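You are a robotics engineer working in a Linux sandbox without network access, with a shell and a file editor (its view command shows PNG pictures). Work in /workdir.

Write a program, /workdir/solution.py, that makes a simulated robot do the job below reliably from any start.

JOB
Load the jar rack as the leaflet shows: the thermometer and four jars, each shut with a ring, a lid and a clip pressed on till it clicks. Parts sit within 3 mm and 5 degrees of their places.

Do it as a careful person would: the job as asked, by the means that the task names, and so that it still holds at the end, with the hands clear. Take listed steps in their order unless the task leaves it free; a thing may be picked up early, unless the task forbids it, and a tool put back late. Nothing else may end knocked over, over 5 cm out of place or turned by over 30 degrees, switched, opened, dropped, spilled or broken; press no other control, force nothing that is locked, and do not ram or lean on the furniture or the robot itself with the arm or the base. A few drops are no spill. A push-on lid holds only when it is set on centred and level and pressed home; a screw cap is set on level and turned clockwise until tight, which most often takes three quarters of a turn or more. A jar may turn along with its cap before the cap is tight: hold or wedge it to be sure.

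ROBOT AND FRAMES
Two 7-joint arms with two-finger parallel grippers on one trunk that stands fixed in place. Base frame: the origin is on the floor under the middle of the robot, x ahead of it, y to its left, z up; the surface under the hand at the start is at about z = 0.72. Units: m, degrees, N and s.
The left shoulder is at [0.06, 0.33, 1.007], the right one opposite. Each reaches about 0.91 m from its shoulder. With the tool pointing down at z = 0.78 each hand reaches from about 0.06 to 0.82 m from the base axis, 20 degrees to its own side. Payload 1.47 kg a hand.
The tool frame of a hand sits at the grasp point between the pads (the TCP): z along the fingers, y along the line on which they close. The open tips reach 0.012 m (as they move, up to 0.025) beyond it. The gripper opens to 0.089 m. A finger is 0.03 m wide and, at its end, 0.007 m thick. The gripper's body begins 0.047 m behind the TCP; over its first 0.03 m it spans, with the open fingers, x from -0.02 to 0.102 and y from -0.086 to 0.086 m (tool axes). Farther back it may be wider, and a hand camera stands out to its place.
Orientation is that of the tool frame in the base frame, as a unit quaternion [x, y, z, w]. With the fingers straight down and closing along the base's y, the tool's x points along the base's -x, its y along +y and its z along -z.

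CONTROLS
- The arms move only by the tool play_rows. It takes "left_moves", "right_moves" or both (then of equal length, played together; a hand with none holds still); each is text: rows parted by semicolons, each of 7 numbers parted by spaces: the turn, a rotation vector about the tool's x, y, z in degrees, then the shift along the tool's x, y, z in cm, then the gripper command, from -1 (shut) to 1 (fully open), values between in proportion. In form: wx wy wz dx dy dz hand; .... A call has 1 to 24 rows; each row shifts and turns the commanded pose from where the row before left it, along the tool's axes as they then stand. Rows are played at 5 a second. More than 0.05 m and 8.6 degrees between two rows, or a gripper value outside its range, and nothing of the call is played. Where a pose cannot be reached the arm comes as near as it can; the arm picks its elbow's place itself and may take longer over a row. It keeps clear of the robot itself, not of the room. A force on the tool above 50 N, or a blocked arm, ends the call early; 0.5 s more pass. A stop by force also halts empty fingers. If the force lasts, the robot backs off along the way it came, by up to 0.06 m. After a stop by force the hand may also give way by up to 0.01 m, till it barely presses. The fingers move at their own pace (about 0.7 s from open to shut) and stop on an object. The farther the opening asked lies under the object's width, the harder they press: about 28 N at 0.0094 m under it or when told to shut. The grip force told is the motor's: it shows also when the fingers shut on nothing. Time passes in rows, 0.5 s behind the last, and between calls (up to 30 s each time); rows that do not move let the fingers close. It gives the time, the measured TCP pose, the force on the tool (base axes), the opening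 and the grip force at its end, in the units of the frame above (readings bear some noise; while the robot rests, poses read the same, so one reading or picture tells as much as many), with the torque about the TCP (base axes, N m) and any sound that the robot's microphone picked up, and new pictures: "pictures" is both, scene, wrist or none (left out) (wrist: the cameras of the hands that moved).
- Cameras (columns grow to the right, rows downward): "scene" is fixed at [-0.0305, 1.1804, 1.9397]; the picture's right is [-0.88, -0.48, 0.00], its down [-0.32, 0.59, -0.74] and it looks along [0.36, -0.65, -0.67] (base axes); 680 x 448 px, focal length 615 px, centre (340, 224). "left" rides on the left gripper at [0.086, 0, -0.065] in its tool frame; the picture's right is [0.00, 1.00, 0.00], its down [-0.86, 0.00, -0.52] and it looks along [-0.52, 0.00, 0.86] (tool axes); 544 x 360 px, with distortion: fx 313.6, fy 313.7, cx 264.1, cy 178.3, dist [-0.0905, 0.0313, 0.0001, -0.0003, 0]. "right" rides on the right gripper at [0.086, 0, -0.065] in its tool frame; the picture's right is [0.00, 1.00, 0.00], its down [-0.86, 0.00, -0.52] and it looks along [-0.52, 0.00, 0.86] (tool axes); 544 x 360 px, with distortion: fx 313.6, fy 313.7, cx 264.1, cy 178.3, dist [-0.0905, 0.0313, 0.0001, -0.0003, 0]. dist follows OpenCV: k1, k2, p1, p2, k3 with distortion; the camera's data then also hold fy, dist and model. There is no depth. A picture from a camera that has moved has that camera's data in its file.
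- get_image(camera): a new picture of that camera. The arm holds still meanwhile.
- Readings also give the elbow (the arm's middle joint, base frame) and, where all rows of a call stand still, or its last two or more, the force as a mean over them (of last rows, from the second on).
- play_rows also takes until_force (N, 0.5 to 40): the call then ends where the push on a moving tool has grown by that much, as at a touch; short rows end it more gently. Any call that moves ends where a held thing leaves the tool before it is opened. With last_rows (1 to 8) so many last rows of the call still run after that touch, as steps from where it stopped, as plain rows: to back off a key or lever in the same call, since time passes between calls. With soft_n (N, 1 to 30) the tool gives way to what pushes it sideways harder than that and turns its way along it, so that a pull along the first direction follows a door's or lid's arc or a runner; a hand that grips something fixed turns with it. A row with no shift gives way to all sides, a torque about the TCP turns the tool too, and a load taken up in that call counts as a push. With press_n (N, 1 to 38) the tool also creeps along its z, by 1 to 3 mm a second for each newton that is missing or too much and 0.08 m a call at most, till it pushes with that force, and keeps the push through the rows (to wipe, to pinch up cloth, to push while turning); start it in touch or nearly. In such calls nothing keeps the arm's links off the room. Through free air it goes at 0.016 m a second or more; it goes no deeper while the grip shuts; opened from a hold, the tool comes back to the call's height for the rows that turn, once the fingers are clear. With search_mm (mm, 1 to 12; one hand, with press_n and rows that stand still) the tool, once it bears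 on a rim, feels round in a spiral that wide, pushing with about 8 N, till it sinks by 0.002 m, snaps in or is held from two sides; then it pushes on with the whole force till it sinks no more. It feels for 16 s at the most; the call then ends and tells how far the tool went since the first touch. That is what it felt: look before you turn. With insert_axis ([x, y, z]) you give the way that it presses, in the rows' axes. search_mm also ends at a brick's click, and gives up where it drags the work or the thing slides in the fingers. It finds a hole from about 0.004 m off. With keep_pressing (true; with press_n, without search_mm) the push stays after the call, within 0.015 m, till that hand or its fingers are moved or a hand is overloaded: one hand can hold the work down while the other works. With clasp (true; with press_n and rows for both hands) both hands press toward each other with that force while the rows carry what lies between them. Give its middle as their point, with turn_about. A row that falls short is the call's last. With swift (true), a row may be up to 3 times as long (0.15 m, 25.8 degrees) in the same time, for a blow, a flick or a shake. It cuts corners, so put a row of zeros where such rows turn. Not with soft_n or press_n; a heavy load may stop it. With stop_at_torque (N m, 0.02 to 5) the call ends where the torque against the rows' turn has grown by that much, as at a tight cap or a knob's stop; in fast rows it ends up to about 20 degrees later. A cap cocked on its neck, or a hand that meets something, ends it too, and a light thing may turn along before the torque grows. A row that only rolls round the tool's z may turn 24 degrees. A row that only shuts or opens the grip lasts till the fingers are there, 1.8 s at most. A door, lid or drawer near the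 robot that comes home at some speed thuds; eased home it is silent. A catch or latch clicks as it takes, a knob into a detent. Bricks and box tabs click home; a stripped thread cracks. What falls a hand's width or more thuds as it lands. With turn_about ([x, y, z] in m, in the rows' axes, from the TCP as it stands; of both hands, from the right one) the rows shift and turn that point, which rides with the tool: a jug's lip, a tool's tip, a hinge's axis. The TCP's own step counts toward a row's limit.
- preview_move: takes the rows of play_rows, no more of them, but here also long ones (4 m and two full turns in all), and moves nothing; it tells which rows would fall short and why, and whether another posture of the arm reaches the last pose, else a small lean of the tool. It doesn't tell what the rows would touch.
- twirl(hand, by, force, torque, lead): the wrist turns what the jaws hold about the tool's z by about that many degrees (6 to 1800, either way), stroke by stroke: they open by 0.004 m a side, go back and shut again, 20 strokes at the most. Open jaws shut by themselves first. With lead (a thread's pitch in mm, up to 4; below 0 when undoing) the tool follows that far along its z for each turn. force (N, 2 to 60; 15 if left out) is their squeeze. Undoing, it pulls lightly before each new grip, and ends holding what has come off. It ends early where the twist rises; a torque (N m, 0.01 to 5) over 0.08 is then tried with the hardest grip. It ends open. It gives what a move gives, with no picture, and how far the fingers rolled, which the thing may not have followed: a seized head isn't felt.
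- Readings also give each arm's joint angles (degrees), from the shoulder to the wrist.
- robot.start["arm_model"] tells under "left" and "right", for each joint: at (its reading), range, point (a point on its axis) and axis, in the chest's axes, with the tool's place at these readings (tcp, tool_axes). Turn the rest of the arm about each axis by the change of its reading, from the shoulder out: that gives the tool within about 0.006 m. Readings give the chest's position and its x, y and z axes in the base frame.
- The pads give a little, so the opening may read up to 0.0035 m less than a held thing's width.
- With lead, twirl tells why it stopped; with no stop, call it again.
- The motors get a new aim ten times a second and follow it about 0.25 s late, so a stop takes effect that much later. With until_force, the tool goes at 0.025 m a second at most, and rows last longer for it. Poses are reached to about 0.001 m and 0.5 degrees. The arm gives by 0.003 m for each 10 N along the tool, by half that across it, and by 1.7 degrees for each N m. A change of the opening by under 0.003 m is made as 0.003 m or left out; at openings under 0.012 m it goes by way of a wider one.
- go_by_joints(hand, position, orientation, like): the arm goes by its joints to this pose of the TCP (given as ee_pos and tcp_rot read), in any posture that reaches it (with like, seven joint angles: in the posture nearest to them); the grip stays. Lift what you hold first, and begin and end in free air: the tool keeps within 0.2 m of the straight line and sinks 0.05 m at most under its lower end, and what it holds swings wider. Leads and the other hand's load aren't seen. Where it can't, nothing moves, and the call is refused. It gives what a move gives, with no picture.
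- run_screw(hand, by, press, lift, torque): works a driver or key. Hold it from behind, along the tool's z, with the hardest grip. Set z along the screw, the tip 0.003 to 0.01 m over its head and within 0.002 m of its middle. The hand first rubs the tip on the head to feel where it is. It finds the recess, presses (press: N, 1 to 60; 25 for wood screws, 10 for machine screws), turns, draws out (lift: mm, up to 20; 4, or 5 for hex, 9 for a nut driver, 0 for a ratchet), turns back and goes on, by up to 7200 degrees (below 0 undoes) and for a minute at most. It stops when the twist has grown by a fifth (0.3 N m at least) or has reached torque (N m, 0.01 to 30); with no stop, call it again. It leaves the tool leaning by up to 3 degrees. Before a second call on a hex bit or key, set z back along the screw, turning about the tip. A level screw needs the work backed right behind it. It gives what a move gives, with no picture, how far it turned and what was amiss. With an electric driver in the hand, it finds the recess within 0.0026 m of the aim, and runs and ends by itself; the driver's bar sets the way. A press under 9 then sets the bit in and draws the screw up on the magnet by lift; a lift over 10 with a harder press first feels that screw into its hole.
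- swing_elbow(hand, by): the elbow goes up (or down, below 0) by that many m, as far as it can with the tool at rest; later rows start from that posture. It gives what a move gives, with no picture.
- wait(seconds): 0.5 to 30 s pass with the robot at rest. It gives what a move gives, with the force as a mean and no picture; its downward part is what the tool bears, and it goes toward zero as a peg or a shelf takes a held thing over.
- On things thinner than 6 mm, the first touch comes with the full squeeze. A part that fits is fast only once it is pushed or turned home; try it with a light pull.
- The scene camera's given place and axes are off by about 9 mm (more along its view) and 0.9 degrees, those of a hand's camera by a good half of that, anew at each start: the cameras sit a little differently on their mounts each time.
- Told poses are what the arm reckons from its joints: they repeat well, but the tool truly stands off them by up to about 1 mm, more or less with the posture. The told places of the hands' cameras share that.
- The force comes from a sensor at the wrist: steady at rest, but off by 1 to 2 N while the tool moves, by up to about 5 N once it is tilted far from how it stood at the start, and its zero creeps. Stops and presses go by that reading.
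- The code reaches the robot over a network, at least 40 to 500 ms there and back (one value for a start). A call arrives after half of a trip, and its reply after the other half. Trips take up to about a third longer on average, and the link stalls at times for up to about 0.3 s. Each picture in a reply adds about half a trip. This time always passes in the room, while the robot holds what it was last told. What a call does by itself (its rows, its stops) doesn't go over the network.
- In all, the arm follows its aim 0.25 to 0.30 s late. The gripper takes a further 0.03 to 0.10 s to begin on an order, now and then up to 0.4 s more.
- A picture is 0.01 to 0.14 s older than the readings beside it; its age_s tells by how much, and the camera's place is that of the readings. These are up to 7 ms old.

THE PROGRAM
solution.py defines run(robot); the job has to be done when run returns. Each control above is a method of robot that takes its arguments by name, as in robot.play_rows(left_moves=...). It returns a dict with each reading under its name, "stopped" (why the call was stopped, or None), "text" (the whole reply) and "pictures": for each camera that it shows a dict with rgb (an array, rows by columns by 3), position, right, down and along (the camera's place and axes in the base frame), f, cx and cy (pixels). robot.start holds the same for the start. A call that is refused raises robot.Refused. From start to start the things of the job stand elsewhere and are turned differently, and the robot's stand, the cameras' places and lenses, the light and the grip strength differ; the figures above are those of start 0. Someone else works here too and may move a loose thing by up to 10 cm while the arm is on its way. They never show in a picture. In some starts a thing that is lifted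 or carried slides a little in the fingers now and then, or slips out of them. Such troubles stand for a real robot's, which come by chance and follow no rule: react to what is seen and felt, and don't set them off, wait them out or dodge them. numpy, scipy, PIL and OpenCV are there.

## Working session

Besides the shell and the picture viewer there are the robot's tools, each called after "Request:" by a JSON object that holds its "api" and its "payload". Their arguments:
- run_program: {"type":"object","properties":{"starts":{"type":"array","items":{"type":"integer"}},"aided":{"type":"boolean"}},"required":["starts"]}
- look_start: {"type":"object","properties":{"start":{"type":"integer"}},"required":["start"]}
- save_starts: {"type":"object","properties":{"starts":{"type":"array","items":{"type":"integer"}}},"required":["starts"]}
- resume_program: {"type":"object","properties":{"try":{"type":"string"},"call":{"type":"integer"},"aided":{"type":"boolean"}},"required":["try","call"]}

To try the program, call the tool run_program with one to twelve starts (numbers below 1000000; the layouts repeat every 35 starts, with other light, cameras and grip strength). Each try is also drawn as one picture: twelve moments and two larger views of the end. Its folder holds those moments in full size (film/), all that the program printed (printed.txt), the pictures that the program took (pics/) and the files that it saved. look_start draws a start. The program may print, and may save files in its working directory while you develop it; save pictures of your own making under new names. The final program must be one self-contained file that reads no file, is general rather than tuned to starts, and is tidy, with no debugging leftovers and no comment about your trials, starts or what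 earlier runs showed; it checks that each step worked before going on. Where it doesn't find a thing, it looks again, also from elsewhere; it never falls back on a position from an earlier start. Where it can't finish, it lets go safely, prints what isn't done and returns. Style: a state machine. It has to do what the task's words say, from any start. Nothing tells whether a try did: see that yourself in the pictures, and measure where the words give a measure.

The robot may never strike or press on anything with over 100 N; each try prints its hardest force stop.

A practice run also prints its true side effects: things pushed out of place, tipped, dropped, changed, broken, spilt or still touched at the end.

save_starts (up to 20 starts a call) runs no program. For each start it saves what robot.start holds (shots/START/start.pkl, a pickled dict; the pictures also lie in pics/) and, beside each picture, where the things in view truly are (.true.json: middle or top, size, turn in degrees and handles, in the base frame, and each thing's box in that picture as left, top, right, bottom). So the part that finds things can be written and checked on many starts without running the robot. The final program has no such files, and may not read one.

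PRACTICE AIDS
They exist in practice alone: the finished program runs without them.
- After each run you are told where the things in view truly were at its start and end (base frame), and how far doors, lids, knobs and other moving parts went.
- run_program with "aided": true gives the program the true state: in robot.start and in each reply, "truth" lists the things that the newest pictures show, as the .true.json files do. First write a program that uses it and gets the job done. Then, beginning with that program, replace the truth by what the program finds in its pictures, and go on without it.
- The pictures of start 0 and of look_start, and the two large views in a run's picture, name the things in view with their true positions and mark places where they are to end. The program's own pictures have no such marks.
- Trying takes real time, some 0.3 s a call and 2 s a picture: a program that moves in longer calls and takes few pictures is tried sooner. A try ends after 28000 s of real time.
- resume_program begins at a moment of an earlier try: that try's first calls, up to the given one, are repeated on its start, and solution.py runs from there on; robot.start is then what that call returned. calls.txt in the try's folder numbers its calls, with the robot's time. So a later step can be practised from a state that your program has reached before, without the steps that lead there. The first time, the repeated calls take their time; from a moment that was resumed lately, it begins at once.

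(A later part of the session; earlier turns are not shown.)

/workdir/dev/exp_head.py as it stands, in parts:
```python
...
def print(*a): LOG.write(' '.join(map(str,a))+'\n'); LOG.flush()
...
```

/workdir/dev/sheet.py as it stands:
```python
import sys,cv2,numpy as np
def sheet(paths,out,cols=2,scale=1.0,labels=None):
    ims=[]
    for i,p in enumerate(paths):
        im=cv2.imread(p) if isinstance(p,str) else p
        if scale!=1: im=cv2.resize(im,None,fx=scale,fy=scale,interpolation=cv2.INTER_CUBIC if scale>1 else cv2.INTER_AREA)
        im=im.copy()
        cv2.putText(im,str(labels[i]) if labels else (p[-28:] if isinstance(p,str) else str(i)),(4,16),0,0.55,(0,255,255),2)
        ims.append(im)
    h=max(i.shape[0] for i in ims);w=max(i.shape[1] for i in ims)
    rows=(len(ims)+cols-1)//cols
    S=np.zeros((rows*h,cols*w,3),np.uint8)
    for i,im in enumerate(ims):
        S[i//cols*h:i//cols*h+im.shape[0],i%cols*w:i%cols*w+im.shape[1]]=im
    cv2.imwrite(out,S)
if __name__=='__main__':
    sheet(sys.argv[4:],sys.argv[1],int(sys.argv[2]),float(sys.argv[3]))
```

```bash
cd /workdir; d=$(ls -dt runs/* | head -1); cat $d/log.txt | cut -c1-200; python3 - <<E
import cv2,glob,sys
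sys.path.insert(0,'dev')
from sheet import sheet
fs=sorted(glob.glob('$d/pics/*_right.png'))[1:]
sheet([cv2.rotate(cv2.imread(f),cv2.ROTATE_180)[110:240,180:380] for f in fs],'out/a.png',2,3.5,[f[-12:] for f in fs])
E
```

```text
jump t=4.9 [ 39.  32.   0. 109.  80.  28.  67.] [38.1, 32.0, 0.8, 108.7, 80.2, 27.2, 67.3] [-0.1 -0.1  0.1] None
jump t=10.8 [ 17.  10.   0. 117.  -0.  54. 107.] [17.3, 9.5, -0.5, 116.8, 0.1, 53.6, 106.9] [-0.2 -0.1 -0.3] None
--- 0.052 0.732
        12 [0.5375, 0.1863, 0.8006] F [0.1, 0.0, -0.2] 0.0661 0.0 ([0.537, 0.186, 0.74], -90.0, 0)  
        14 [0.5374, 0.1862, 0.7539] F [0.0, -0.1, -0.1] 0.0661 0.0 ([0.537, 0.186, 0.74], -90.0, 0)  
shut    15 [0.5373, 0.1862, 0.754] F [-0.2, -0.2, 0.1] 0.054 3.6 ([0.537, 0.186, 0.741], -90.0, 1)  
        16 [0.537, 0.1863, 0.7561] F [0.1, 0.1, -0.2] 0.0536 3.6 ([0.536, 0.186, 0.742], -90.0, 1)  
        18 [0.5369, 0.1863, 0.7582] F [0.0, 0.0, -0.2] 0.0536 3.9 ([0.536, 0.186, 0.742], -90.0, 1) ['stopped in row 2 (left hand): the held thing left the tool; the commanded pose is now the measured
        19 [0.5369, 0.1863, 0.7581] F [0.1, 0.1, -0.3] 0.0664 0.1 ([0.536, 0.186, 0.74], -90.0, 0)  
        20 [0.5368, 0.1865, 0.7995] F [-0.1, 0.0, -0.4] 0.0664 0.0 ([0.536, 0.186, 0.74], -90.0, 0)  
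--- 0.0532 0.732
        22 [0.537, 0.249, 0.8001] F [0.1, -0.3, -0.3] 0.0664 0.0 ([0.537, 0.249, 0.74], -90.0, 0)  
        23 [0.5376, 0.2493, 0.7558] F [-0.9, 0.1, 3.3] 0.0668 0.6 ([0.537, 0.249, 0.74], -90.0, 0)  
shut    25 [0.5375, 0.2492, 0.7544] F [-0.3, 0.1, 1.2] 0.0536 0.2 ([0.537, 0.249, 0.741], -90.0, 0)  
        26 [0.5372, 0.2496, 0.756] F [0.0, 0.0, -0.2] 0.0536 0.6 ([0.536, 0.249, 0.743], -90.0, 0)  
        27 [0.5368, 0.2493, 0.7581] F [-0.1, -0.2, -0.2] 0.0536 0.7 ([0.536, 0.249, 0.745], -90.0, 0)  
        28 [0.537, 0.2495, 0.761] F [0.1, -0.1, -0.1] 0.0536 0.5 ([0.536, 0.249, 0.748], -90.0, 0)  
        30 [0.5368, 0.2494, 0.7666] F [0.2, -0.3, -0.3] 0.0536 0.1 ([0.536, 0.249, 0.753], -90.0, 0)  
        31 [0.5369, 0.2494, 0.7666] F [0.4, -0.3, -0.2] 0.0536 0.6 ([0.536, 0.249, 0.753], -90.0, 0)  
        36 [0.5369, 0.2494, 0.7666] F [0.3, -0.4, -0.2] 0.0536 0.6 ([0.537, 0.249, 0.753], -90.0, 0)  
        37 [0.5372, 0.2493, 0.7544] F [-0.6, 0.0, 0.8] 0.0536 0.1 ([0.537, 0.249, 0.741], -90.0, 0)  
        39 [0.5371, 0.2494, 0.7545] F [-0.4, 0.5, 0.7] 0.0655 0.0 ([0.537, 0.249, 0.74], -90.0, 0)  
        40 [0.5367, 0.2487, 0.8001] F [-0.1, 0.0, 0.0] 0.0655 0.0 ([0.537, 0.249, 0.74], -90.0, 0)  
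--- 0.05 0.7372
        41 [0.5369, 0.312, 0.8003] F [0.4, -0.2, 0.1] 0.0655 0.1 ([0.537, 0.312, 0.74], -90.0, 0)  
        43 [0.5372, 0.3124, 0.7592] F [0.1, -0.1, 0.3] 0.0655 0.2 ([0.537, 0.312, 0.74], -90.0, 0)  
shut    44 [0.5371, 0.3121, 0.7591] F [0.2, -0.2, 0.3] 0.054 9.8 ([0.537, 0.312, 0.741], -90.0, 1)  
        45 [0.537, 0.3123, 0.7612] F [0.0, -0.1, -0.1] 0.0533 7.9 ([0.536, 0.312, 0.742], -90.0, 1)  
        46 [0.5368, 0.3125, 0.7632] F [0.2, -0.1, -0.2] 0.0533 7.1 ([0.536, 0.312, 0.742], -90.0, 1)  
        48 [0.537, 0.3122, 0.7664] F [0.1, -0.1, -0.1] 0.0497 0.1 ([0.537, 0.312, 0.74], -90.0, 0) ['stopped in row 3 (left hand): the held thing left the tool; the commanded pose is now the measured 
        49 [0.5369, 0.3122, 0.7663] F [0.2, -0.1, -0.2] 0.0655 0.0 ([0.537, 0.312, 0.74], -90.0, 0)  
        50 [0.537, 0.3125, 0.7995] F [0.1, -0.2, -0.2] 0.0655 0.1 ([0.537, 0.312, 0.74], -90.0, 0)  
--- 0.0 0.7305
        51 [0.5365, 0.3745, 0.8] F [0.2, -0.3, 0.0] 0.0655 0.1 ([0.537, 0.375, 0.74], -90.0, 0)  
        53 [0.5361, 0.3744, 0.752] F [0.1, 0.2, 0.3] 0.0655 0.1 ([0.537, 0.375, 0.74], -90.0, 0)  
shut    54 [0.536, 0.3749, 0.7524] F [0.2, -0.2, 0.1] 0.0536 27.4 ([0.536, 0.375, 0.741], -90.0, 1)  
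        56 [0.5363, 0.375, 0.7547] F [0.2, -0.2, 0.0] 0.0536 27.7 ([0.536, 0.375, 0.743], -90.0, 1)  
        58 [0.5369, 0.375, 0.7566] F [0.1, -0.1, -0.1] 0.0533 27.7 ([0.536, 0.375, 0.743], -90.0, 1)  
        60 [0.5365, 0.3748, 0.7595] F [0.2, -0.2, -0.1] 0.0524 27.9 ([0.536, 0.375, 0.742], -90.0, 1)  
        61 [0.5372, 0.375, 0.7652] F [1.8, 0.7, -0.1] 0.034 27.4 ([0.537, 0.375, 0.744], -90.0, 0)  
        62 [0.5372, 0.375, 0.7652] F [3.1, 1.2, -0.6] 0.034 27.8 ([0.537, 0.375, 0.744], -90.0, 0)  
        67 [0.5372, 0.375, 0.7655] F [0.1, 0.9, 3.2] 0.034 28.0 ([0.537, 0.375, 0.744], -90.0, 0)  
        69 [0.5373, 0.375, 0.7655] F [-11.4, 0.2, 29.3] 0.034 27.9 ([0.537, 0.375, 0.744], -90.0, 0)  
        71 [0.5373, 0.3751, 0.7656] F [0.0, -0.1, 0.0] 0.0661 0.2 ([0.537, 0.375, 0.74], -90.0, 0)  
        72 [0.536, 0.375, 0.8] F [0.1, -0.2, -0.3] 0.0661 0.0 ([0.537, 0.375, 0.74], -90.0, 0)  
```

View /workdir/out/a.png

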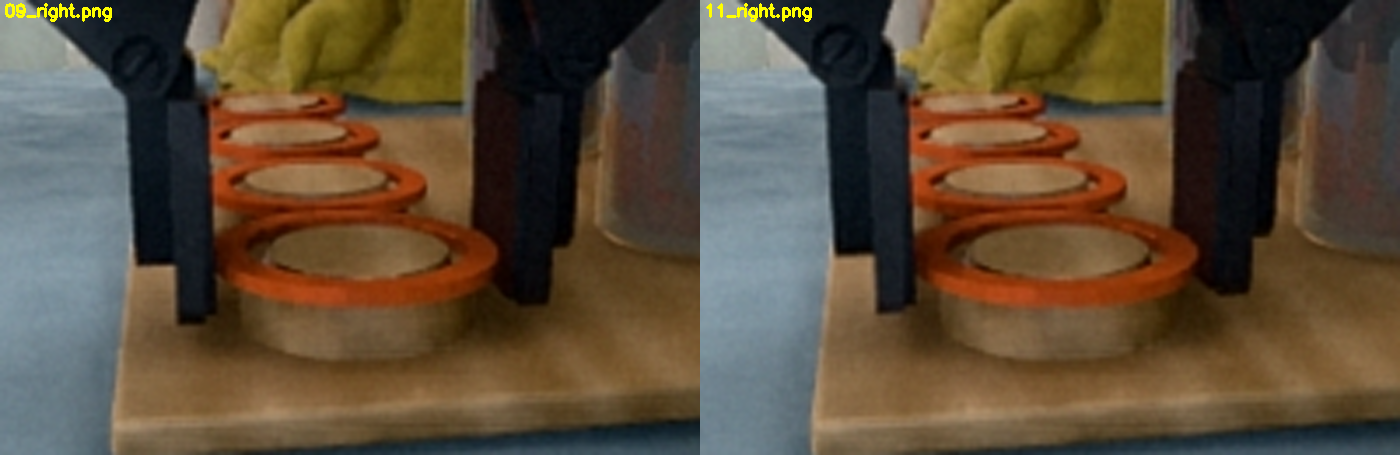

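```bash
cd /workdir; ls; wc -l dev/*.py; ls runs
```

```text
dev
out
pics
runs
shots
solution.py
start0
   39 dev/exp_head.py
   72 dev/geo.py
   45 dev/kin0.py
   42 dev/lib0.py
   18 dev/m1.py
   17 dev/sheet.py
   14 dev/truths.py
  247 total
002_start1
004_start0
005_start4
006_start4
007_start12
007_start20
007_start21
007_start4
008_start12
```

```bash
cd /workdir; cat dev/lib0.py dev/kin0.py dev/exp_head.py; cat dev/geo.py
```

```text
import numpy as np, cv2, time, pickle
from scipy.spatial.transform import Rotation as Rot
DOWN=np.array([[-1.,0,0],[0,1,0],[0,0,-1]])
def rz(a): return Rot.from_euler('z',a,degrees=True).as_matrix()
def ry(a): return Rot.from_euler('y',a,degrees=True).as_matrix()
def rx(a): return Rot.from_euler('x',a,degrees=True).as_matrix()
class Bot:
    def __init__(s,robot):
        s.r=robot; s.last=robot.start; s.g={h:(1.0 if robot.start[h+'_finger_gap']>0.08 else -1.0) for h in('left','right')}
    def pose(s,h):
        return np.array(s.last[h+'_ee_pos']),Rot.from_quat(s.last[h+'_tcp_rot']).as_matrix()
    def rows(s,h,p,R,g,step=0.04,ang=8,nmin=1):
        p0,R0=s.pose(h)
        rv=Rot.from_matrix(R0.T@R).as_rotvec()
        n=max(nmin,int(np.ceil(np.linalg.norm(p-p0)/step)),int(np.ceil(np.degrees(np.linalg.norm(rv))/ang)))
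        out=[];Rc=R0
        for i in range(n):
            d=Rc.T@(p-p0)/n*100
            out.append(' '.join('%.4f'%v for v in [*np.degrees(rv/n),*d,g]))
            Rc=Rc@Rot.from_rotvec(rv/n).as_matrix()
        return out
    def move(s,h,p=None,R=None,g=None,step=0.04,ang=8,pictures='none',tail=0,**kw):
        p0,R0=s.pose(h)
        p=p0 if p is None else np.array(p,float); R=R0 if R is None else R
        if g is not None: s.g[h]=g
        rows=s.rows(h,p,R,s.g[h],step,ang)+['0 0 0 0 0 0 %.4f'%s.g[h]]*tail
        while rows:
            c,rows=rows[:24],rows[24:]
            s.last=s.r.play_rows(**{h+'_moves':';'.join(c)},pictures=pictures if not rows else 'none',**kw)
            if s.last['stopped']: break
        p1,R1=s.pose(h)
        print('%s t=%.1f err %s rot %.2f F %s gap %.4f gf %.1f stop %s'%(h,s.last['t'],np.round((p1-p)*1000,1),np.degrees(Rot.from_matrix(R1.T@R).magnitude()),s.last[h+'_ft_force'],s.last[h+'_finger_gap'],s.last[h+'_grip_force'],s.last['stopped']), s.last[h+'_joint angles'])
        return s.last
    def look(s,h,cam,target,yaw=0):
        """camera at cam looking at target"""
        a=np.array(target,float)-cam; a/=np.linalg.norm(a)
        hv=rz(yaw)@np.array([0,1.,0]); r=hv-a*(hv@a); r/=np.linalg.norm(r)
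        d=np.cross(a,r)
        C=np.array([[0,1,0],[-0.8552,0,-0.5183],[-0.5183,0,0.8552]]).T
        R=np.c_[r,d,a]@C.T
        R=Rot.from_matrix(R).as_matrix()
        return s.move(h,np.array(cam)-R@np.array([0.086,0,-0.065]),R,pictures='wrist')
class Kin:
    def __init__(s,start,h):
        m=start['arm_model'][h]; o=np.array(start['chest position']); A=np.array(start['chest axes']).T
        s.at=np.radians(m['at']); s.rng=np.radians(m['range'])
        s.pt=o+np.array(m['point'])@A.T; s.ax=np.array(m['axis'])@A.T; s.ax/=np.linalg.norm(s.ax,axis=1)[:,None]
        s.tcp=o+A@m['tcp']; s.R=Rot.from_matrix(A@np.array(m['tool_axes']).T).as_matrix()
        s.K=np.array([[[0,-z,y],[z,0,-x],[-y,x,0]] for x,y,z in s.ax]); s.K2=s.K@s.K
    def fk(s,q):
        q=np.atleast_2d(q); n=len(q); d=q-s.at
        R=np.tile(np.eye(3),(n,1,1)); t=np.zeros((n,3)); P=[];A=[]
        for i in range(7):
            p=R@s.pt[i]+t; P.append(p); A.append(R@s.ax[i])
            R=R@(np.eye(3)+np.sin(d[:,i,None,None])*s.K[i]+(1-np.cos(d[:,i,None,None]))*s.K2[i])
            t=p-R@s.pt[i]
        return R@s.tcp+t,R@s.R,np.stack(P,1),np.stack(A,1)
    def ik(s,p,R,q0,it=40,lock=True):
        q=np.atleast_2d(q0).copy()
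        for _ in range(it):
            pc,Rc,P,A=s.fk(q)
            e=np.c_[p-pc,0.3*Rot.from_matrix(R@Rc.transpose(0,2,1)).as_rotvec()]
            J=np.concatenate([np.cross(A,pc[:,None]-P),0.3*A],2).transpose(0,2,1)
            if lock: J[:,:,2]=0
            dq=(J.transpose(0,2,1)@np.linalg.solve(J@J.transpose(0,2,1)+1e-4*np.eye(6),e[...,None]))[...,0]
            dq*=np.minimum(1,0.4/np.abs(dq).max(1,keepdims=True).clip(1e-9))
            q+=dq
            if lock: q[:,6]=(q[:,6]+np.pi)%(2*np.pi)-np.pi; q[:,:6]=q[:,:6].clip(s.rng[:6,0],s.rng[:6,1])
            else: q=q.clip(s.rng[:,0],s.rng[:,1])
        return q,np.linalg.norm(e,axis=1)
    def solve(s,p,R):
        v=p-s.pt[0]; az=np.arctan2(v[1],v[0])*s.ax[0][2]
        q,e=s.ik(p,R,np.array([az,0.4,0,1.7,0,1.0,0]))
        return q[0],e[0]
def camR(cam,target,yaw):
    a=np.array(target,float)-cam; a/=np.linalg.norm(a)
    hv=rz(yaw)@np.array([0,1.,0]); r=hv-a*(hv@a); r/=np.linalg.norm(r)
    C=np.array([[0,1,0],[-0.8552,0,-0.5183],[-0.5183,0,0.8552]]).T
    R=Rot.from_matrix(np.c_[r,np.cross(a,r),a]@C.T).as_matrix()
    return np.array(cam)-R@np.array([0.086,0,-0.065]),R
def jump(b,h,p,R):
    k=Kin(b.r.start,h); q,e=k.solve(np.array(p,float),R)
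    if e>0.002 or abs(q[6])>np.radians(174): print('no ik',p,np.degrees(q).round(),e); return False
    try: b.last=b.r.go_by_joints(hand=h,position=[float(v) for v in p],orientation=[float(v) for v in Rot.from_matrix(R).as_quat()],like=[float(v) for v in np.degrees(q)])
    except b.r.Refused as x: print('refused',x); return False
    print('jump t=%.1f'%b.last['t'],np.degrees(q).round(),b.last[h+'_joint angles'],np.round((b.pose(h)[0]-p)*1000,1),b.last['stopped'])
    return True
LOG=open('log.txt','w')
def print(*a): LOG.write(' '.join(map(str,a))+'\n'); LOG.flush()
def tip(gap): return 0.012+np.sqrt(.055**2-(.035465-(.0889-gap)/2)**2)-.042039
def G(gap): return float(np.clip(gap/0.0889*2-1,-1,1))
def truth(b,name,near):
    T=[t for t in b.truth if name in t['name']]
    t=min(T,key=lambda t:np.linalg.norm(np.array(t['centre'][:2])-near[:2])); return t
def extra(r): return [l for l in r['text'].split('\n') if not l.startswith(('t:','left_','right_','chest','left joints','right joints'))]
class X(Bot):
    watch=None
    def mv(s,h,p=None,R=None,g=None,tag='',**k):
        p0,R0=s.pose(h)
        p=p0 if p is None else np.array(p,float); R=R0 if R is None else R
        if g is not None: s.g[h]=g
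        rows=s.rows(h,p,R,s.g[h],k.pop('step',0.04),8)+['0 0 0 0 0 0 %.4f'%s.g[h]]*k.pop('tail',0)
        pic=k.pop('pictures','none')
        while rows:
            c,rows=rows[:24],rows[24:]
            s.last=r=s.r.play_rows(**{h+'_moves':';'.join(c)},pictures=pic if not rows else 'none',**k)
            if r['stopped']: break
        s.note(h,tag); return r
    def note(s,h,tag):
        r=s.last; s.truth=r.get('truth') or s.truth; w=''
        if s.watch:
            T=[t for t in s.truth if s.watch[0] in t['name']]
            if T:
                t=min(T,key=lambda t:np.linalg.norm(np.array(t['centre'])-s.watch[1]) if not s.held else np.linalg.norm(np.array(t['centre'])-s.pose(h)[0])); s.watch=(s.watch[0],np.array(t['centre'])); w=(t['centre'],t['yaw'],t['tilt'])
        print(tag.ljust(7),'%.0f'%r['t'],r[h+'_ee_pos'],'F',r[h+'_ft_force'],r[h+'_finger_gap'],r[h+'_grip_force'],w,[e[:110] for e in extra(r) if 'as was asked' not in e] or '','TOUCH' if 'as was asked' in r['text'] else '')
    held=False
class Y(X):
    def __init__(s,r): X.__init__(s,r); s.cmd={}
    def pose(s,h): return s.cmd.get(h) or Bot.pose(s,h)
    def mv(s,h,p=None,R=None,*a,**k):
        p0,R0=s.pose(h); p=p0 if p is None else np.array(p,float); R=R0 if R is None else R
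        r=X.mv(s,h,p,R,*a,**k); s.cmd[h]=None if r['stopped'] else (p,R); return r
    def jump(s,h,p,R):
        ok=jump(s,h,p,R)
        if ok: s.cmd[h]=None
        return ok
import numpy as np, cv2, pickle
from scipy.spatial.transform import Rotation as Rot
from scipy.optimize import least_squares
CT=np.array([0.086,0,-0.065]); CR=np.array([[0,1,0],[-0.8552,0,-0.5183],[-0.5183,0,0.8552]]).T; CR=Rot.from_matrix(CR).as_matrix()
def rz(a): c,s=np.cos(a),np.sin(a); return np.array([[c,-s,0],[s,c,0],[0,0,1.]])
class View:
    def __init__(s,pic,cal=np.zeros(6)):
        s.rgb=pic['rgb']; s.R0=Rot.from_matrix(np.c_[pic['right'],pic['down'],pic['along']]).as_matrix(); s.p0=np.array(pic['position'])
        s.f=np.array([pic['f'],pic.get('fy',pic['f'])]); s.c=np.array([pic['cx'],pic['cy']]); s.k=np.array(pic.get('dist',np.zeros(5)))
        s.tR=s.R0@CR.T; s.tp=s.p0-s.tR@CT
        s.img=cv2.GaussianBlur(s.rgb.astype(np.float32),(0,0),0.6); s.set(cal)
    def set(s,cal):
        s.p=s.p0+s.tR@cal[:3]; s.R=s.R0@Rot.from_rotvec(cal[3:6]).as_matrix(); s.fs=1+(cal[6] if len(cal)>6 else 0)
    def project(s,P):
        c=(P-s.p)@s.R; x=c[...,0]/c[...,2]; y=c[...,1]/c[...,2]; r2=np.minimum(x*x+y*y,2.5); k=s.k
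        g=1+r2*(k[0]+r2*(k[1]+r2*k[4]))
        return np.stack([x*g+2*k[2]*x*y+k[3]*(r2+2*x*x),y*g+k[2]*(r2+2*y*y)+2*k[3]*x*y],-1)*s.f*s.fs+s.c
    def ray(s,uv):
        K=np.array([[s.f[0],0,s.c[0]],[0,s.f[1],s.c[1]],[0,0,1]])
        n=cv2.undistortPoints(np.array(uv,float).reshape(-1,1,2),K,s.k).reshape(-1,2)
        return np.c_[n,np.ones(len(n))]@s.R.T
    def plane(s,uv,z):
        d=s.ray(uv); return s.p+d*((z-s.p[2])/d[:,2])[:,None]
    def edges(s,P,T,reach):
        u=s.project(P); t=s.project(P+T*1e-4)-u; t/=np.linalg.norm(t,axis=1)[:,None].clip(1e-9); n=np.c_[t[:,1],-t[:,0]]
        o=np.arange(-reach-1,reach+1.01,0.5)
        prof=0
        for a in(-1,0,1):
            m=(u[:,None]+o[None,:,None]*n[:,None]+a*t[:,None]).astype(np.float32)
            prof=prof+cv2.remap(s.img,m[...,0],m[...,1],cv2.INTER_LINEAR,borderMode=cv2.BORDER_REPLICATE)/3
        g=np.linalg.norm(prof[:,2:]-prof[:,:-2],axis=2); o=o[1:-1]
        pk=(g[:,1:-1]>=g[:,2:])&(g[:,1:-1]>g[:,:-2])
        sc=g[:,1:-1]*pk*np.exp(-0.5*(o[1:-1]/(0.7*reach))**2); i=sc.argmax(1)+1; a=np.arange(len(P))
        l,c,r=g[a,i-1],g[a,i],g[a,i+1]
        off=o[i]+0.25*(l-r)/np.minimum(l-2*c+r,-1e-6)
        ok=(sc.max(1)>0)&(u[:,0]>4)&(u[:,0]<540)&(u[:,1]>4)&(u[:,1]<356)
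        return u+np.where(ok,off,0)[:,None]*n,n,c*ok
def circle(c,r,n=48,a0=0,a1=2*np.pi):
    a=a0+(np.arange(n)+.5)*(a1-a0)/n
    return np.array(c)+r*np.c_[np.cos(a),np.sin(a),0*a],np.c_[-np.sin(a),np.cos(a),0*a]
def line(a,b,n=10):
    a=np.array(a,float);b=np.array(b,float); t=(np.arange(n)+.5)/n
    return a+t[:,None]*(b-a),np.tile((b-a)/np.linalg.norm(b-a),(n,1))
def cat(L): return np.concatenate([l[0] for l in L]),np.concatenate([l[1] for l in L])
def fingermask(v,gap=0.0888):
    m=np.zeros((360,544),np.uint8)
    for sg in(-1,1):
        B=np.array([[x,sg*y,z] for x in(-.019,.02) for y in(gap/2-.003,gap/2+.02) for z in(-.04,.017)])
        cv2.fillConvexPoly(m,cv2.convexHull(v.project(B@v.tR.T+v.tp).astype(np.int32)),1)
    return m
def bundle(views,model,x0,reaches,prior=None,show=None,minedge=4,mask=True):
    x=np.array(x0,float)
    for reach in reaches:
        obs=[]
        for i,v in enumerate(views):
            P,T=model(x,i,v); e,n,w=v.edges(P,T,reach)
            if mask: ui=np.clip(e.round().astype(int),0,[543,359]); w=w*(fingermask(v)[ui[:,1],ui[:,0]]==0)
            obs.append((e,n,np.clip((w-minedge)/15,0,1)))
        def res(x):
            r=[]
            for i,v in enumerate(views):
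                P,T=model(x,i,v); e,n,w=obs[i]; r.append(((v.project(P)-e)*n).sum(1)*np.sqrt(w))
            if prior is not None: r.append((x-x0)/prior*0.3)
            return np.concatenate(r)
        s=least_squares(res,x,loss='cauchy',f_scale=max(0.3,reach/6),x_scale='jac',max_nfev=15); x=s.x
    r=res(x); print('rms',np.median(np.abs(r[r!=0]))*1.48,len(r))
    return x
def draw(v,P,k=3,col=(0,255,0),im=None):
    if im is None: im=cv2.resize(v.rgb[...,::-1],None,fx=k,fy=k,interpolation=cv2.INTER_CUBIC)
    for u in v.project(P):
        if np.all(np.abs(u)<2000): cv2.circle(im,tuple(((u+.5)*k-.5).round().astype(int)),1,col,-1)
    return im
```

View /workdir/start0/pics/000_scene.png

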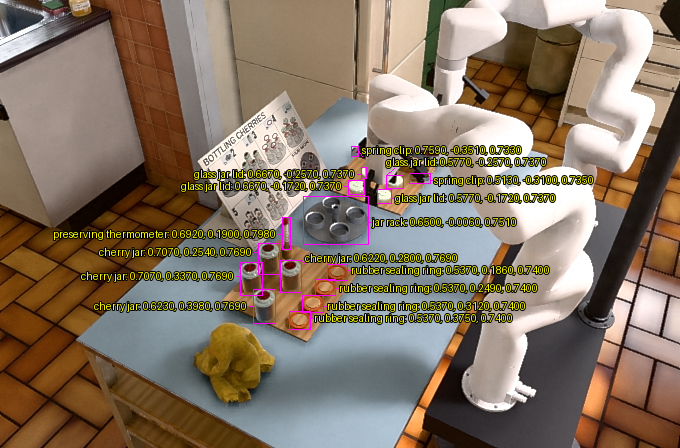

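```bash
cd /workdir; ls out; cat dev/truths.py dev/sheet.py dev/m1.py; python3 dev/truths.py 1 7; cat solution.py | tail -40
```

```text
a.png
b.png
import json,glob,sys,pickle
import numpy as np
def things(s):
    out=[]
    for c in ['scene','left','right']:
        for t in json.load(open(f'/workdir/shots/{s}/pics/000_{c}.true.json'))['things']:
            if not any(o['name']==t['name'] and o['centre']==t['centre'] for o in out): out.append(t)
    return out
if __name__=='__main__':
    for s in map(int,sys.argv[1:]):
        st=pickle.load(open(f'/workdir/shots/{s}/start.pkl','rb'))
        print('== start',s,st['left_ee_pos'],st['right_ee_pos'],st['pictures']['scene']['position'])
        for t in sorted(things(s),key=lambda t:t['name']):
            print('  ',t['name'][:14].ljust(14),t['centre'],t['yaw'],t['tilt'],t['foot_top_z'],{k:v for k,v in t.items() if k not in('name','centre','yaw','tilt','foot_top_z','box','size')} or '', t['size'] if s<3 else '')
import sys,cv2,numpy as np
def sheet(paths,out,cols=2,scale=1.0,labels=None):
    ims=[]
    for i,p in enumerate(paths):
        im=cv2.imread(p) if isinstance(p,str) else p
        if scale!=1: im=cv2.resize(im,None,fx=scale,fy=scale,interpolation=cv2.INTER_CUBIC if scale>1 else cv2.INTER_AREA)
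        im=im.copy()
        cv2.putText(im,str(labels[i]) if labels else (p[-28:] if isinstance(p,str) else str(i)),(4,16),0,0.55,(0,255,255),2)
        ims.append(im)
    h=max(i.shape[0] for i in ims);w=max(i.shape[1] for i in ims)
    rows=(len(ims)+cols-1)//cols
    S=np.zeros((rows*h,cols*w,3),np.uint8)
    for i,im in enumerate(ims):
        S[i//cols*h:i//cols*h+im.shape[0],i%cols*w:i%cols*w+im.shape[1]]=im
    cv2.imwrite(out,S)
if __name__=='__main__':
    sheet(sys.argv[4:],sys.argv[1],int(sys.argv[2]),float(sys.argv[3]))
from geo import *
from sheet import sheet
np.set_printoptions(precision=4,suppress=True,linewidth=150)
D=pickle.load(open('geo4.pkl','rb'))
I=[i for i,d in enumerate(D) if d['tag']=='rack']
V=[View(D[i]['pic']) for i in I]; H=[D[i]['h']=='left' for i in I]
def model(x,i,v):
    v.set(x[6:12] if H[i] else x[:6])
    cx,cy,yaw,a,ro,zc,rt,zt,rd,zd=x[12:]
    L=[circle([cx,cy,zd],rd,80),circle([cx,cy,zt],rt,24)]
    for k in range(4): L.append(circle(np.array([cx,cy,zc])+rz(yaw+k*np.pi/2)@[a,a,0],ro,40))
    return cat(L)
x0=np.r_[np.zeros(12),0.651,-0.036,np.radians(7),0.043,0.029,0.744,0.011,0.782,0.097,0.724]
pr=np.r_[[.003]*3,[.006]*3,[.003]*3,[.006]*3,.001,.001,.02,.001,.001,.003,.001,.0002,.0002,.002]
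x=bundle(V,model,x0,[10,8,6,4,3,2,1.5,1.5],pr)
print(x[:6],x[6:12],x[12:],sep='\n')
np.save('cal4.npy',x)
sheet([draw(V[i],model(x,i,V[i])[0],2)[60:660,130:930] for i in(0,5,7,9)],'../out/a.png',2)
== start 1 [0.4791, 0.2359, 1.0055] [0.4229, -0.1873, 1.0369] [ 0.3602 -0.6926  1.3672]
   cherry jar     [0.622, 0.415, 0.769] -90.0 0 [0.729, 0.809]  [0.054, 0.054, 0.08]
   cherry jar     [0.622, 0.33, 0.769] -90.0 0 [0.729, 0.809]  [0.054, 0.054, 0.08]
   cherry jar     [0.732, 0.453, 0.769] -142.0 0 [0.729, 0.809]  [0.054, 0.054, 0.08]
   cherry jar     [0.815, 0.329, 0.746] -76.0 87 [0.713, 0.779]  [0.054, 0.054, 0.08]
   glass jar lid  [0.575, -0.123, 0.737] -89.0 0 [0.729, 0.745]  [0.054, 0.054, 0.016]
   glass jar lid  [0.502, -0.185, 0.737] -62.0 0 [0.729, 0.745]  [0.054, 0.054, 0.016]
   glass jar lid  [0.735, -0.119, 0.737] 106.0 0 [0.729, 0.745]  [0.054, 0.054, 0.016]
   glass jar lid  [0.766, -0.264, 0.734] -8.0 14 [0.719, 0.749]  [0.054, 0.054, 0.016]
   jar rack       [0.603, 0.063, 0.751] -7.0 0 [0.72, 0.782]  [0.194, 0.194, 0.062]
   preserving the [0.692, 0.24, 0.798] -90.0 0 [0.729, 0.867]  [0.018, 0.018, 0.138]
   rubber sealing [0.537, 0.425, 0.74] -90.0 0 [0.739, 0.742]  [0.054, 0.054, 0.003]
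   rubber sealing [0.537, 0.362, 0.74] -90.0 0 [0.739, 0.742]  [0.054, 0.054, 0.003]
   rubber sealing [0.537, 0.299, 0.74] -90.0 0 [0.739, 0.742]  [0.054, 0.054, 0.003]
   rubber sealing [0.537, 0.236, 0.74] -90.0 0 [0.739, 0.742]  [0.054, 0.054, 0.003]
   spring clip    [0.489, -0.27, 0.733] -36.0 90 [0.72, 0.745]  [0.061, 0.012, 0.042]
   spring clip    [0.6, -0.295, 0.753] -89.0 0 [0.732, 0.774]  [0.061, 0.012, 0.042]
== start 7 [0.4355, 0.1565, 1.0482] [0.3438, -0.612, 0.9753] [ 0.9995 -0.8046  1.6106]
   cherry jar     [0.682, -0.451, 0.769] 44.0 0 [0.729, 0.809]  
   cherry jar     [0.683, -0.288, 0.769] -45.0 0 [0.729, 0.809]  
   cherry jar     [0.593, -0.415, 0.769] 90.0 0 [0.729, 0.809]  
   cherry jar     [0.554, -0.332, 0.769] 113.0 0 [0.729, 0.809]  
   glass jar lid  [0.723, 0.122, 0.737] 90.0 0 [0.729, 0.745]  
   glass jar lid  [0.723, 0.207, 0.737] 90.0 0 [0.729, 0.745]  
   glass jar lid  [0.633, 0.122, 0.737] 90.0 0 [0.729, 0.745]  
   glass jar lid  [0.542, 0.269, 0.736] 3.0 17 [0.72, 0.752]  
   jar rack       [0.748, -0.057, 0.751] -87.0 0 [0.72, 0.782]  
   preserving the [0.608, -0.24, 0.798] 90.0 0 [0.729, 0.867]  
   rubber sealing [0.763, -0.425, 0.74] 90.0 0 [0.739, 0.742]  
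   rubber sealing [0.763, -0.362, 0.74] 90.0 0 [0.739, 0.742]  
   rubber sealing [0.763, -0.299, 0.74] 90.0 0 [0.739, 0.742]  
   rubber sealing [0.763, -0.236, 0.74] 90.0 0 [0.739, 0.742]  
   spring clip    [0.819, 0.28, 0.732] -90.0 73 [0.72, 0.744]  
   spring clip    [0.653, 0.202, 0.735] 77.0 90 [0.729, 0.741]  
        while rows:
            c,rows=rows[:24],rows[24:]
            s.last=r=s.r.play_rows(**{h+'_moves':';'.join(c)},pictures=pic if not rows else 'none',**k)
            if r['stopped']: break
        s.note(h,tag); return r
    def note(s,h,tag):
        r=s.last; s.truth=r.get('truth') or s.truth; w=''
        if s.watch:
            T=[t for t in s.truth if s.watch[0] in t['name']]
            if T:
                t=min(T,key=lambda t:np.linalg.norm(np.array(t['centre'])-s.watch[1]) if not s.held else np.linalg.norm(np.array(t['centre'])-s.pose(h)[0])); s.watch=(s.watch[0],np.array(t['centre'])); w=(t['centre'],t['yaw'],t['tilt'])
        print(tag.ljust(7),'%.0f'%r['t'],r[h+'_ee_pos'],'F',r[h+'_ft_force'],r[h+'_finger_gap'],r[h+'_grip_force'],w,[e[:110] for e in extra(r) if 'as was asked' not in e] or '','TOUCH' if 'as was asked' in r['text'] else '')
    held=False
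class Y(X):
    def __init__(s,r): X.__init__(s,r); s.cmd={}
    def pose(s,h): return s.cmd.get(h) or Bot.pose(s,h)
    def mv(s,h,p=None,R=None,*a,**k):
        p0,R0=s.pose(h); p=p0 if p is None else np.array(p,float); R=R0 if R is None else R
        r=X.mv(s,h,p,R,*a,**k); s.cmd[h]=None if r['stopped'] else (p,R); return r
    def jump(s,h,p,R):
        ok=jump(s,h,p,R)
        if ok: s.cmd[h]=None
        return ok
def run(robot):
    b=Y(robot); T=b.truth=robot.start['truth']; mv=b.mv
    rings=sorted([t for t in T if 'rubber' in t['name']],key=lambda t:t['centre'][1])
    u,v,_=rings[0]['centre']
    b.jump('right',*camR(np.array([u-0.03,v-0.19,0.80]),[u,v,0.745],80))
    h='left'; R=rz(-90)@DOWN
    b.jump(h,[u,v,0.9],R)
    for t,(gp,tz) in zip(rings,[(0.052,0.732),(0.0532,0.732),(0.050,0.7372),(0.0,0.7305)]):
        u,v,_=t['centre']; b.watch=('rubber',np.array(t['centre'])); print('---',gp,tz); z=tz+tip(0.054)
        mv(h,[u,v,0.80],R,g=G(0.066)); mv(h,[u,v,z],step=0.01,tail=1); mv(h,g=G(gp),tail=2,tag='shut')
        for dz in(0.002,0.004,0.007,0.012,0.012):
            r=mv(h,[u,v,z+dz],step=0.003,tail=1)
            if gp==0.052: robot.get_image(camera='right')
            if r['stopped']: break
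        else:
            mv(h,tail=20); mv(h,[u,v,z],step=0.003)
        mv(h,g=G(0.066),tail=2); mv(h,[u,v,0.80])
```

```bash
cd /workdir/dev; python3 -c "
import pickle,cv2
from sheet import sheet
D=pickle.load(open('geo4.pkl','rb'))
print(D[0].keys(), D[0]['pic'].keys())
I=[0,2,6,8,10,12,19,21,22,24,25,29]
sheet([D[i]['pic']['rgb'][...,::-1] for i in I],'../out/a.png',3,1.0,[str(i)+D[i]['tag'] for i in I])
"; ls ../runs/*/pics | head -100
```

```text
dict_keys(['tag', 'h', 'pic', 'pos', 'rot', 'gap', 'truth', 'keys']) dict_keys(['position', 'right', 'down', 'along', 'f', 'cx', 'cy', 'fy', 'dist', 'model', 'age_s', 'rgb'])
../runs/002_start1/pics:
000_left.json
000_left.png
000_right.json
000_right.png
000_scene.json
000_scene.png

../runs/004_start0/pics:
000_left.json
000_left.png
000_right.json
000_right.png
000_scene.json
000_scene.png
002_right.json
002_right.png
003_right.json
003_right.png
005_right.json
005_right.png
006_right.json
006_right.png
007_right.json
007_right.png
008_right.json
008_right.png
011_right.json
011_right.png
014_right.json
014_right.png
015_right.json
015_right.png
016_right.json
016_right.png
017_right.json
017_right.png
020_left.json
020_left.png
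022_left.json
022_left.png
024_left.json
024_left.png
025_left.json
025_left.png
025_scene.json
025_scene.png

../runs/005_start4/pics:
000_left.json
000_left.png
000_right.json
000_right.png
000_scene.json
000_scene.png
003_right.json
003_right.png
006_right.json
006_right.png
008_right.json
008_right.png
011_right.json
011_right.png
013_right.json
013_right.png
016_right.json
016_right.png
021_right.json
021_right.png
027_right.json
027_right.png
033_right.json
033_right.png
039_right.json
039_right.png
045_right.json
045_right.png
051_right.json
051_right.png
057_right.json
057_right.png
063_right.json
063_right.png
069_right.json
069_right.png
074_left.json
074_left.png
076_left.json
076_left.png
079_left.json
079_left.png
082_left.json
082_left.png
087_left.json
087_left.png
093_left.json
093_left.png
099_left.json
099_left.png
105_left.json
```

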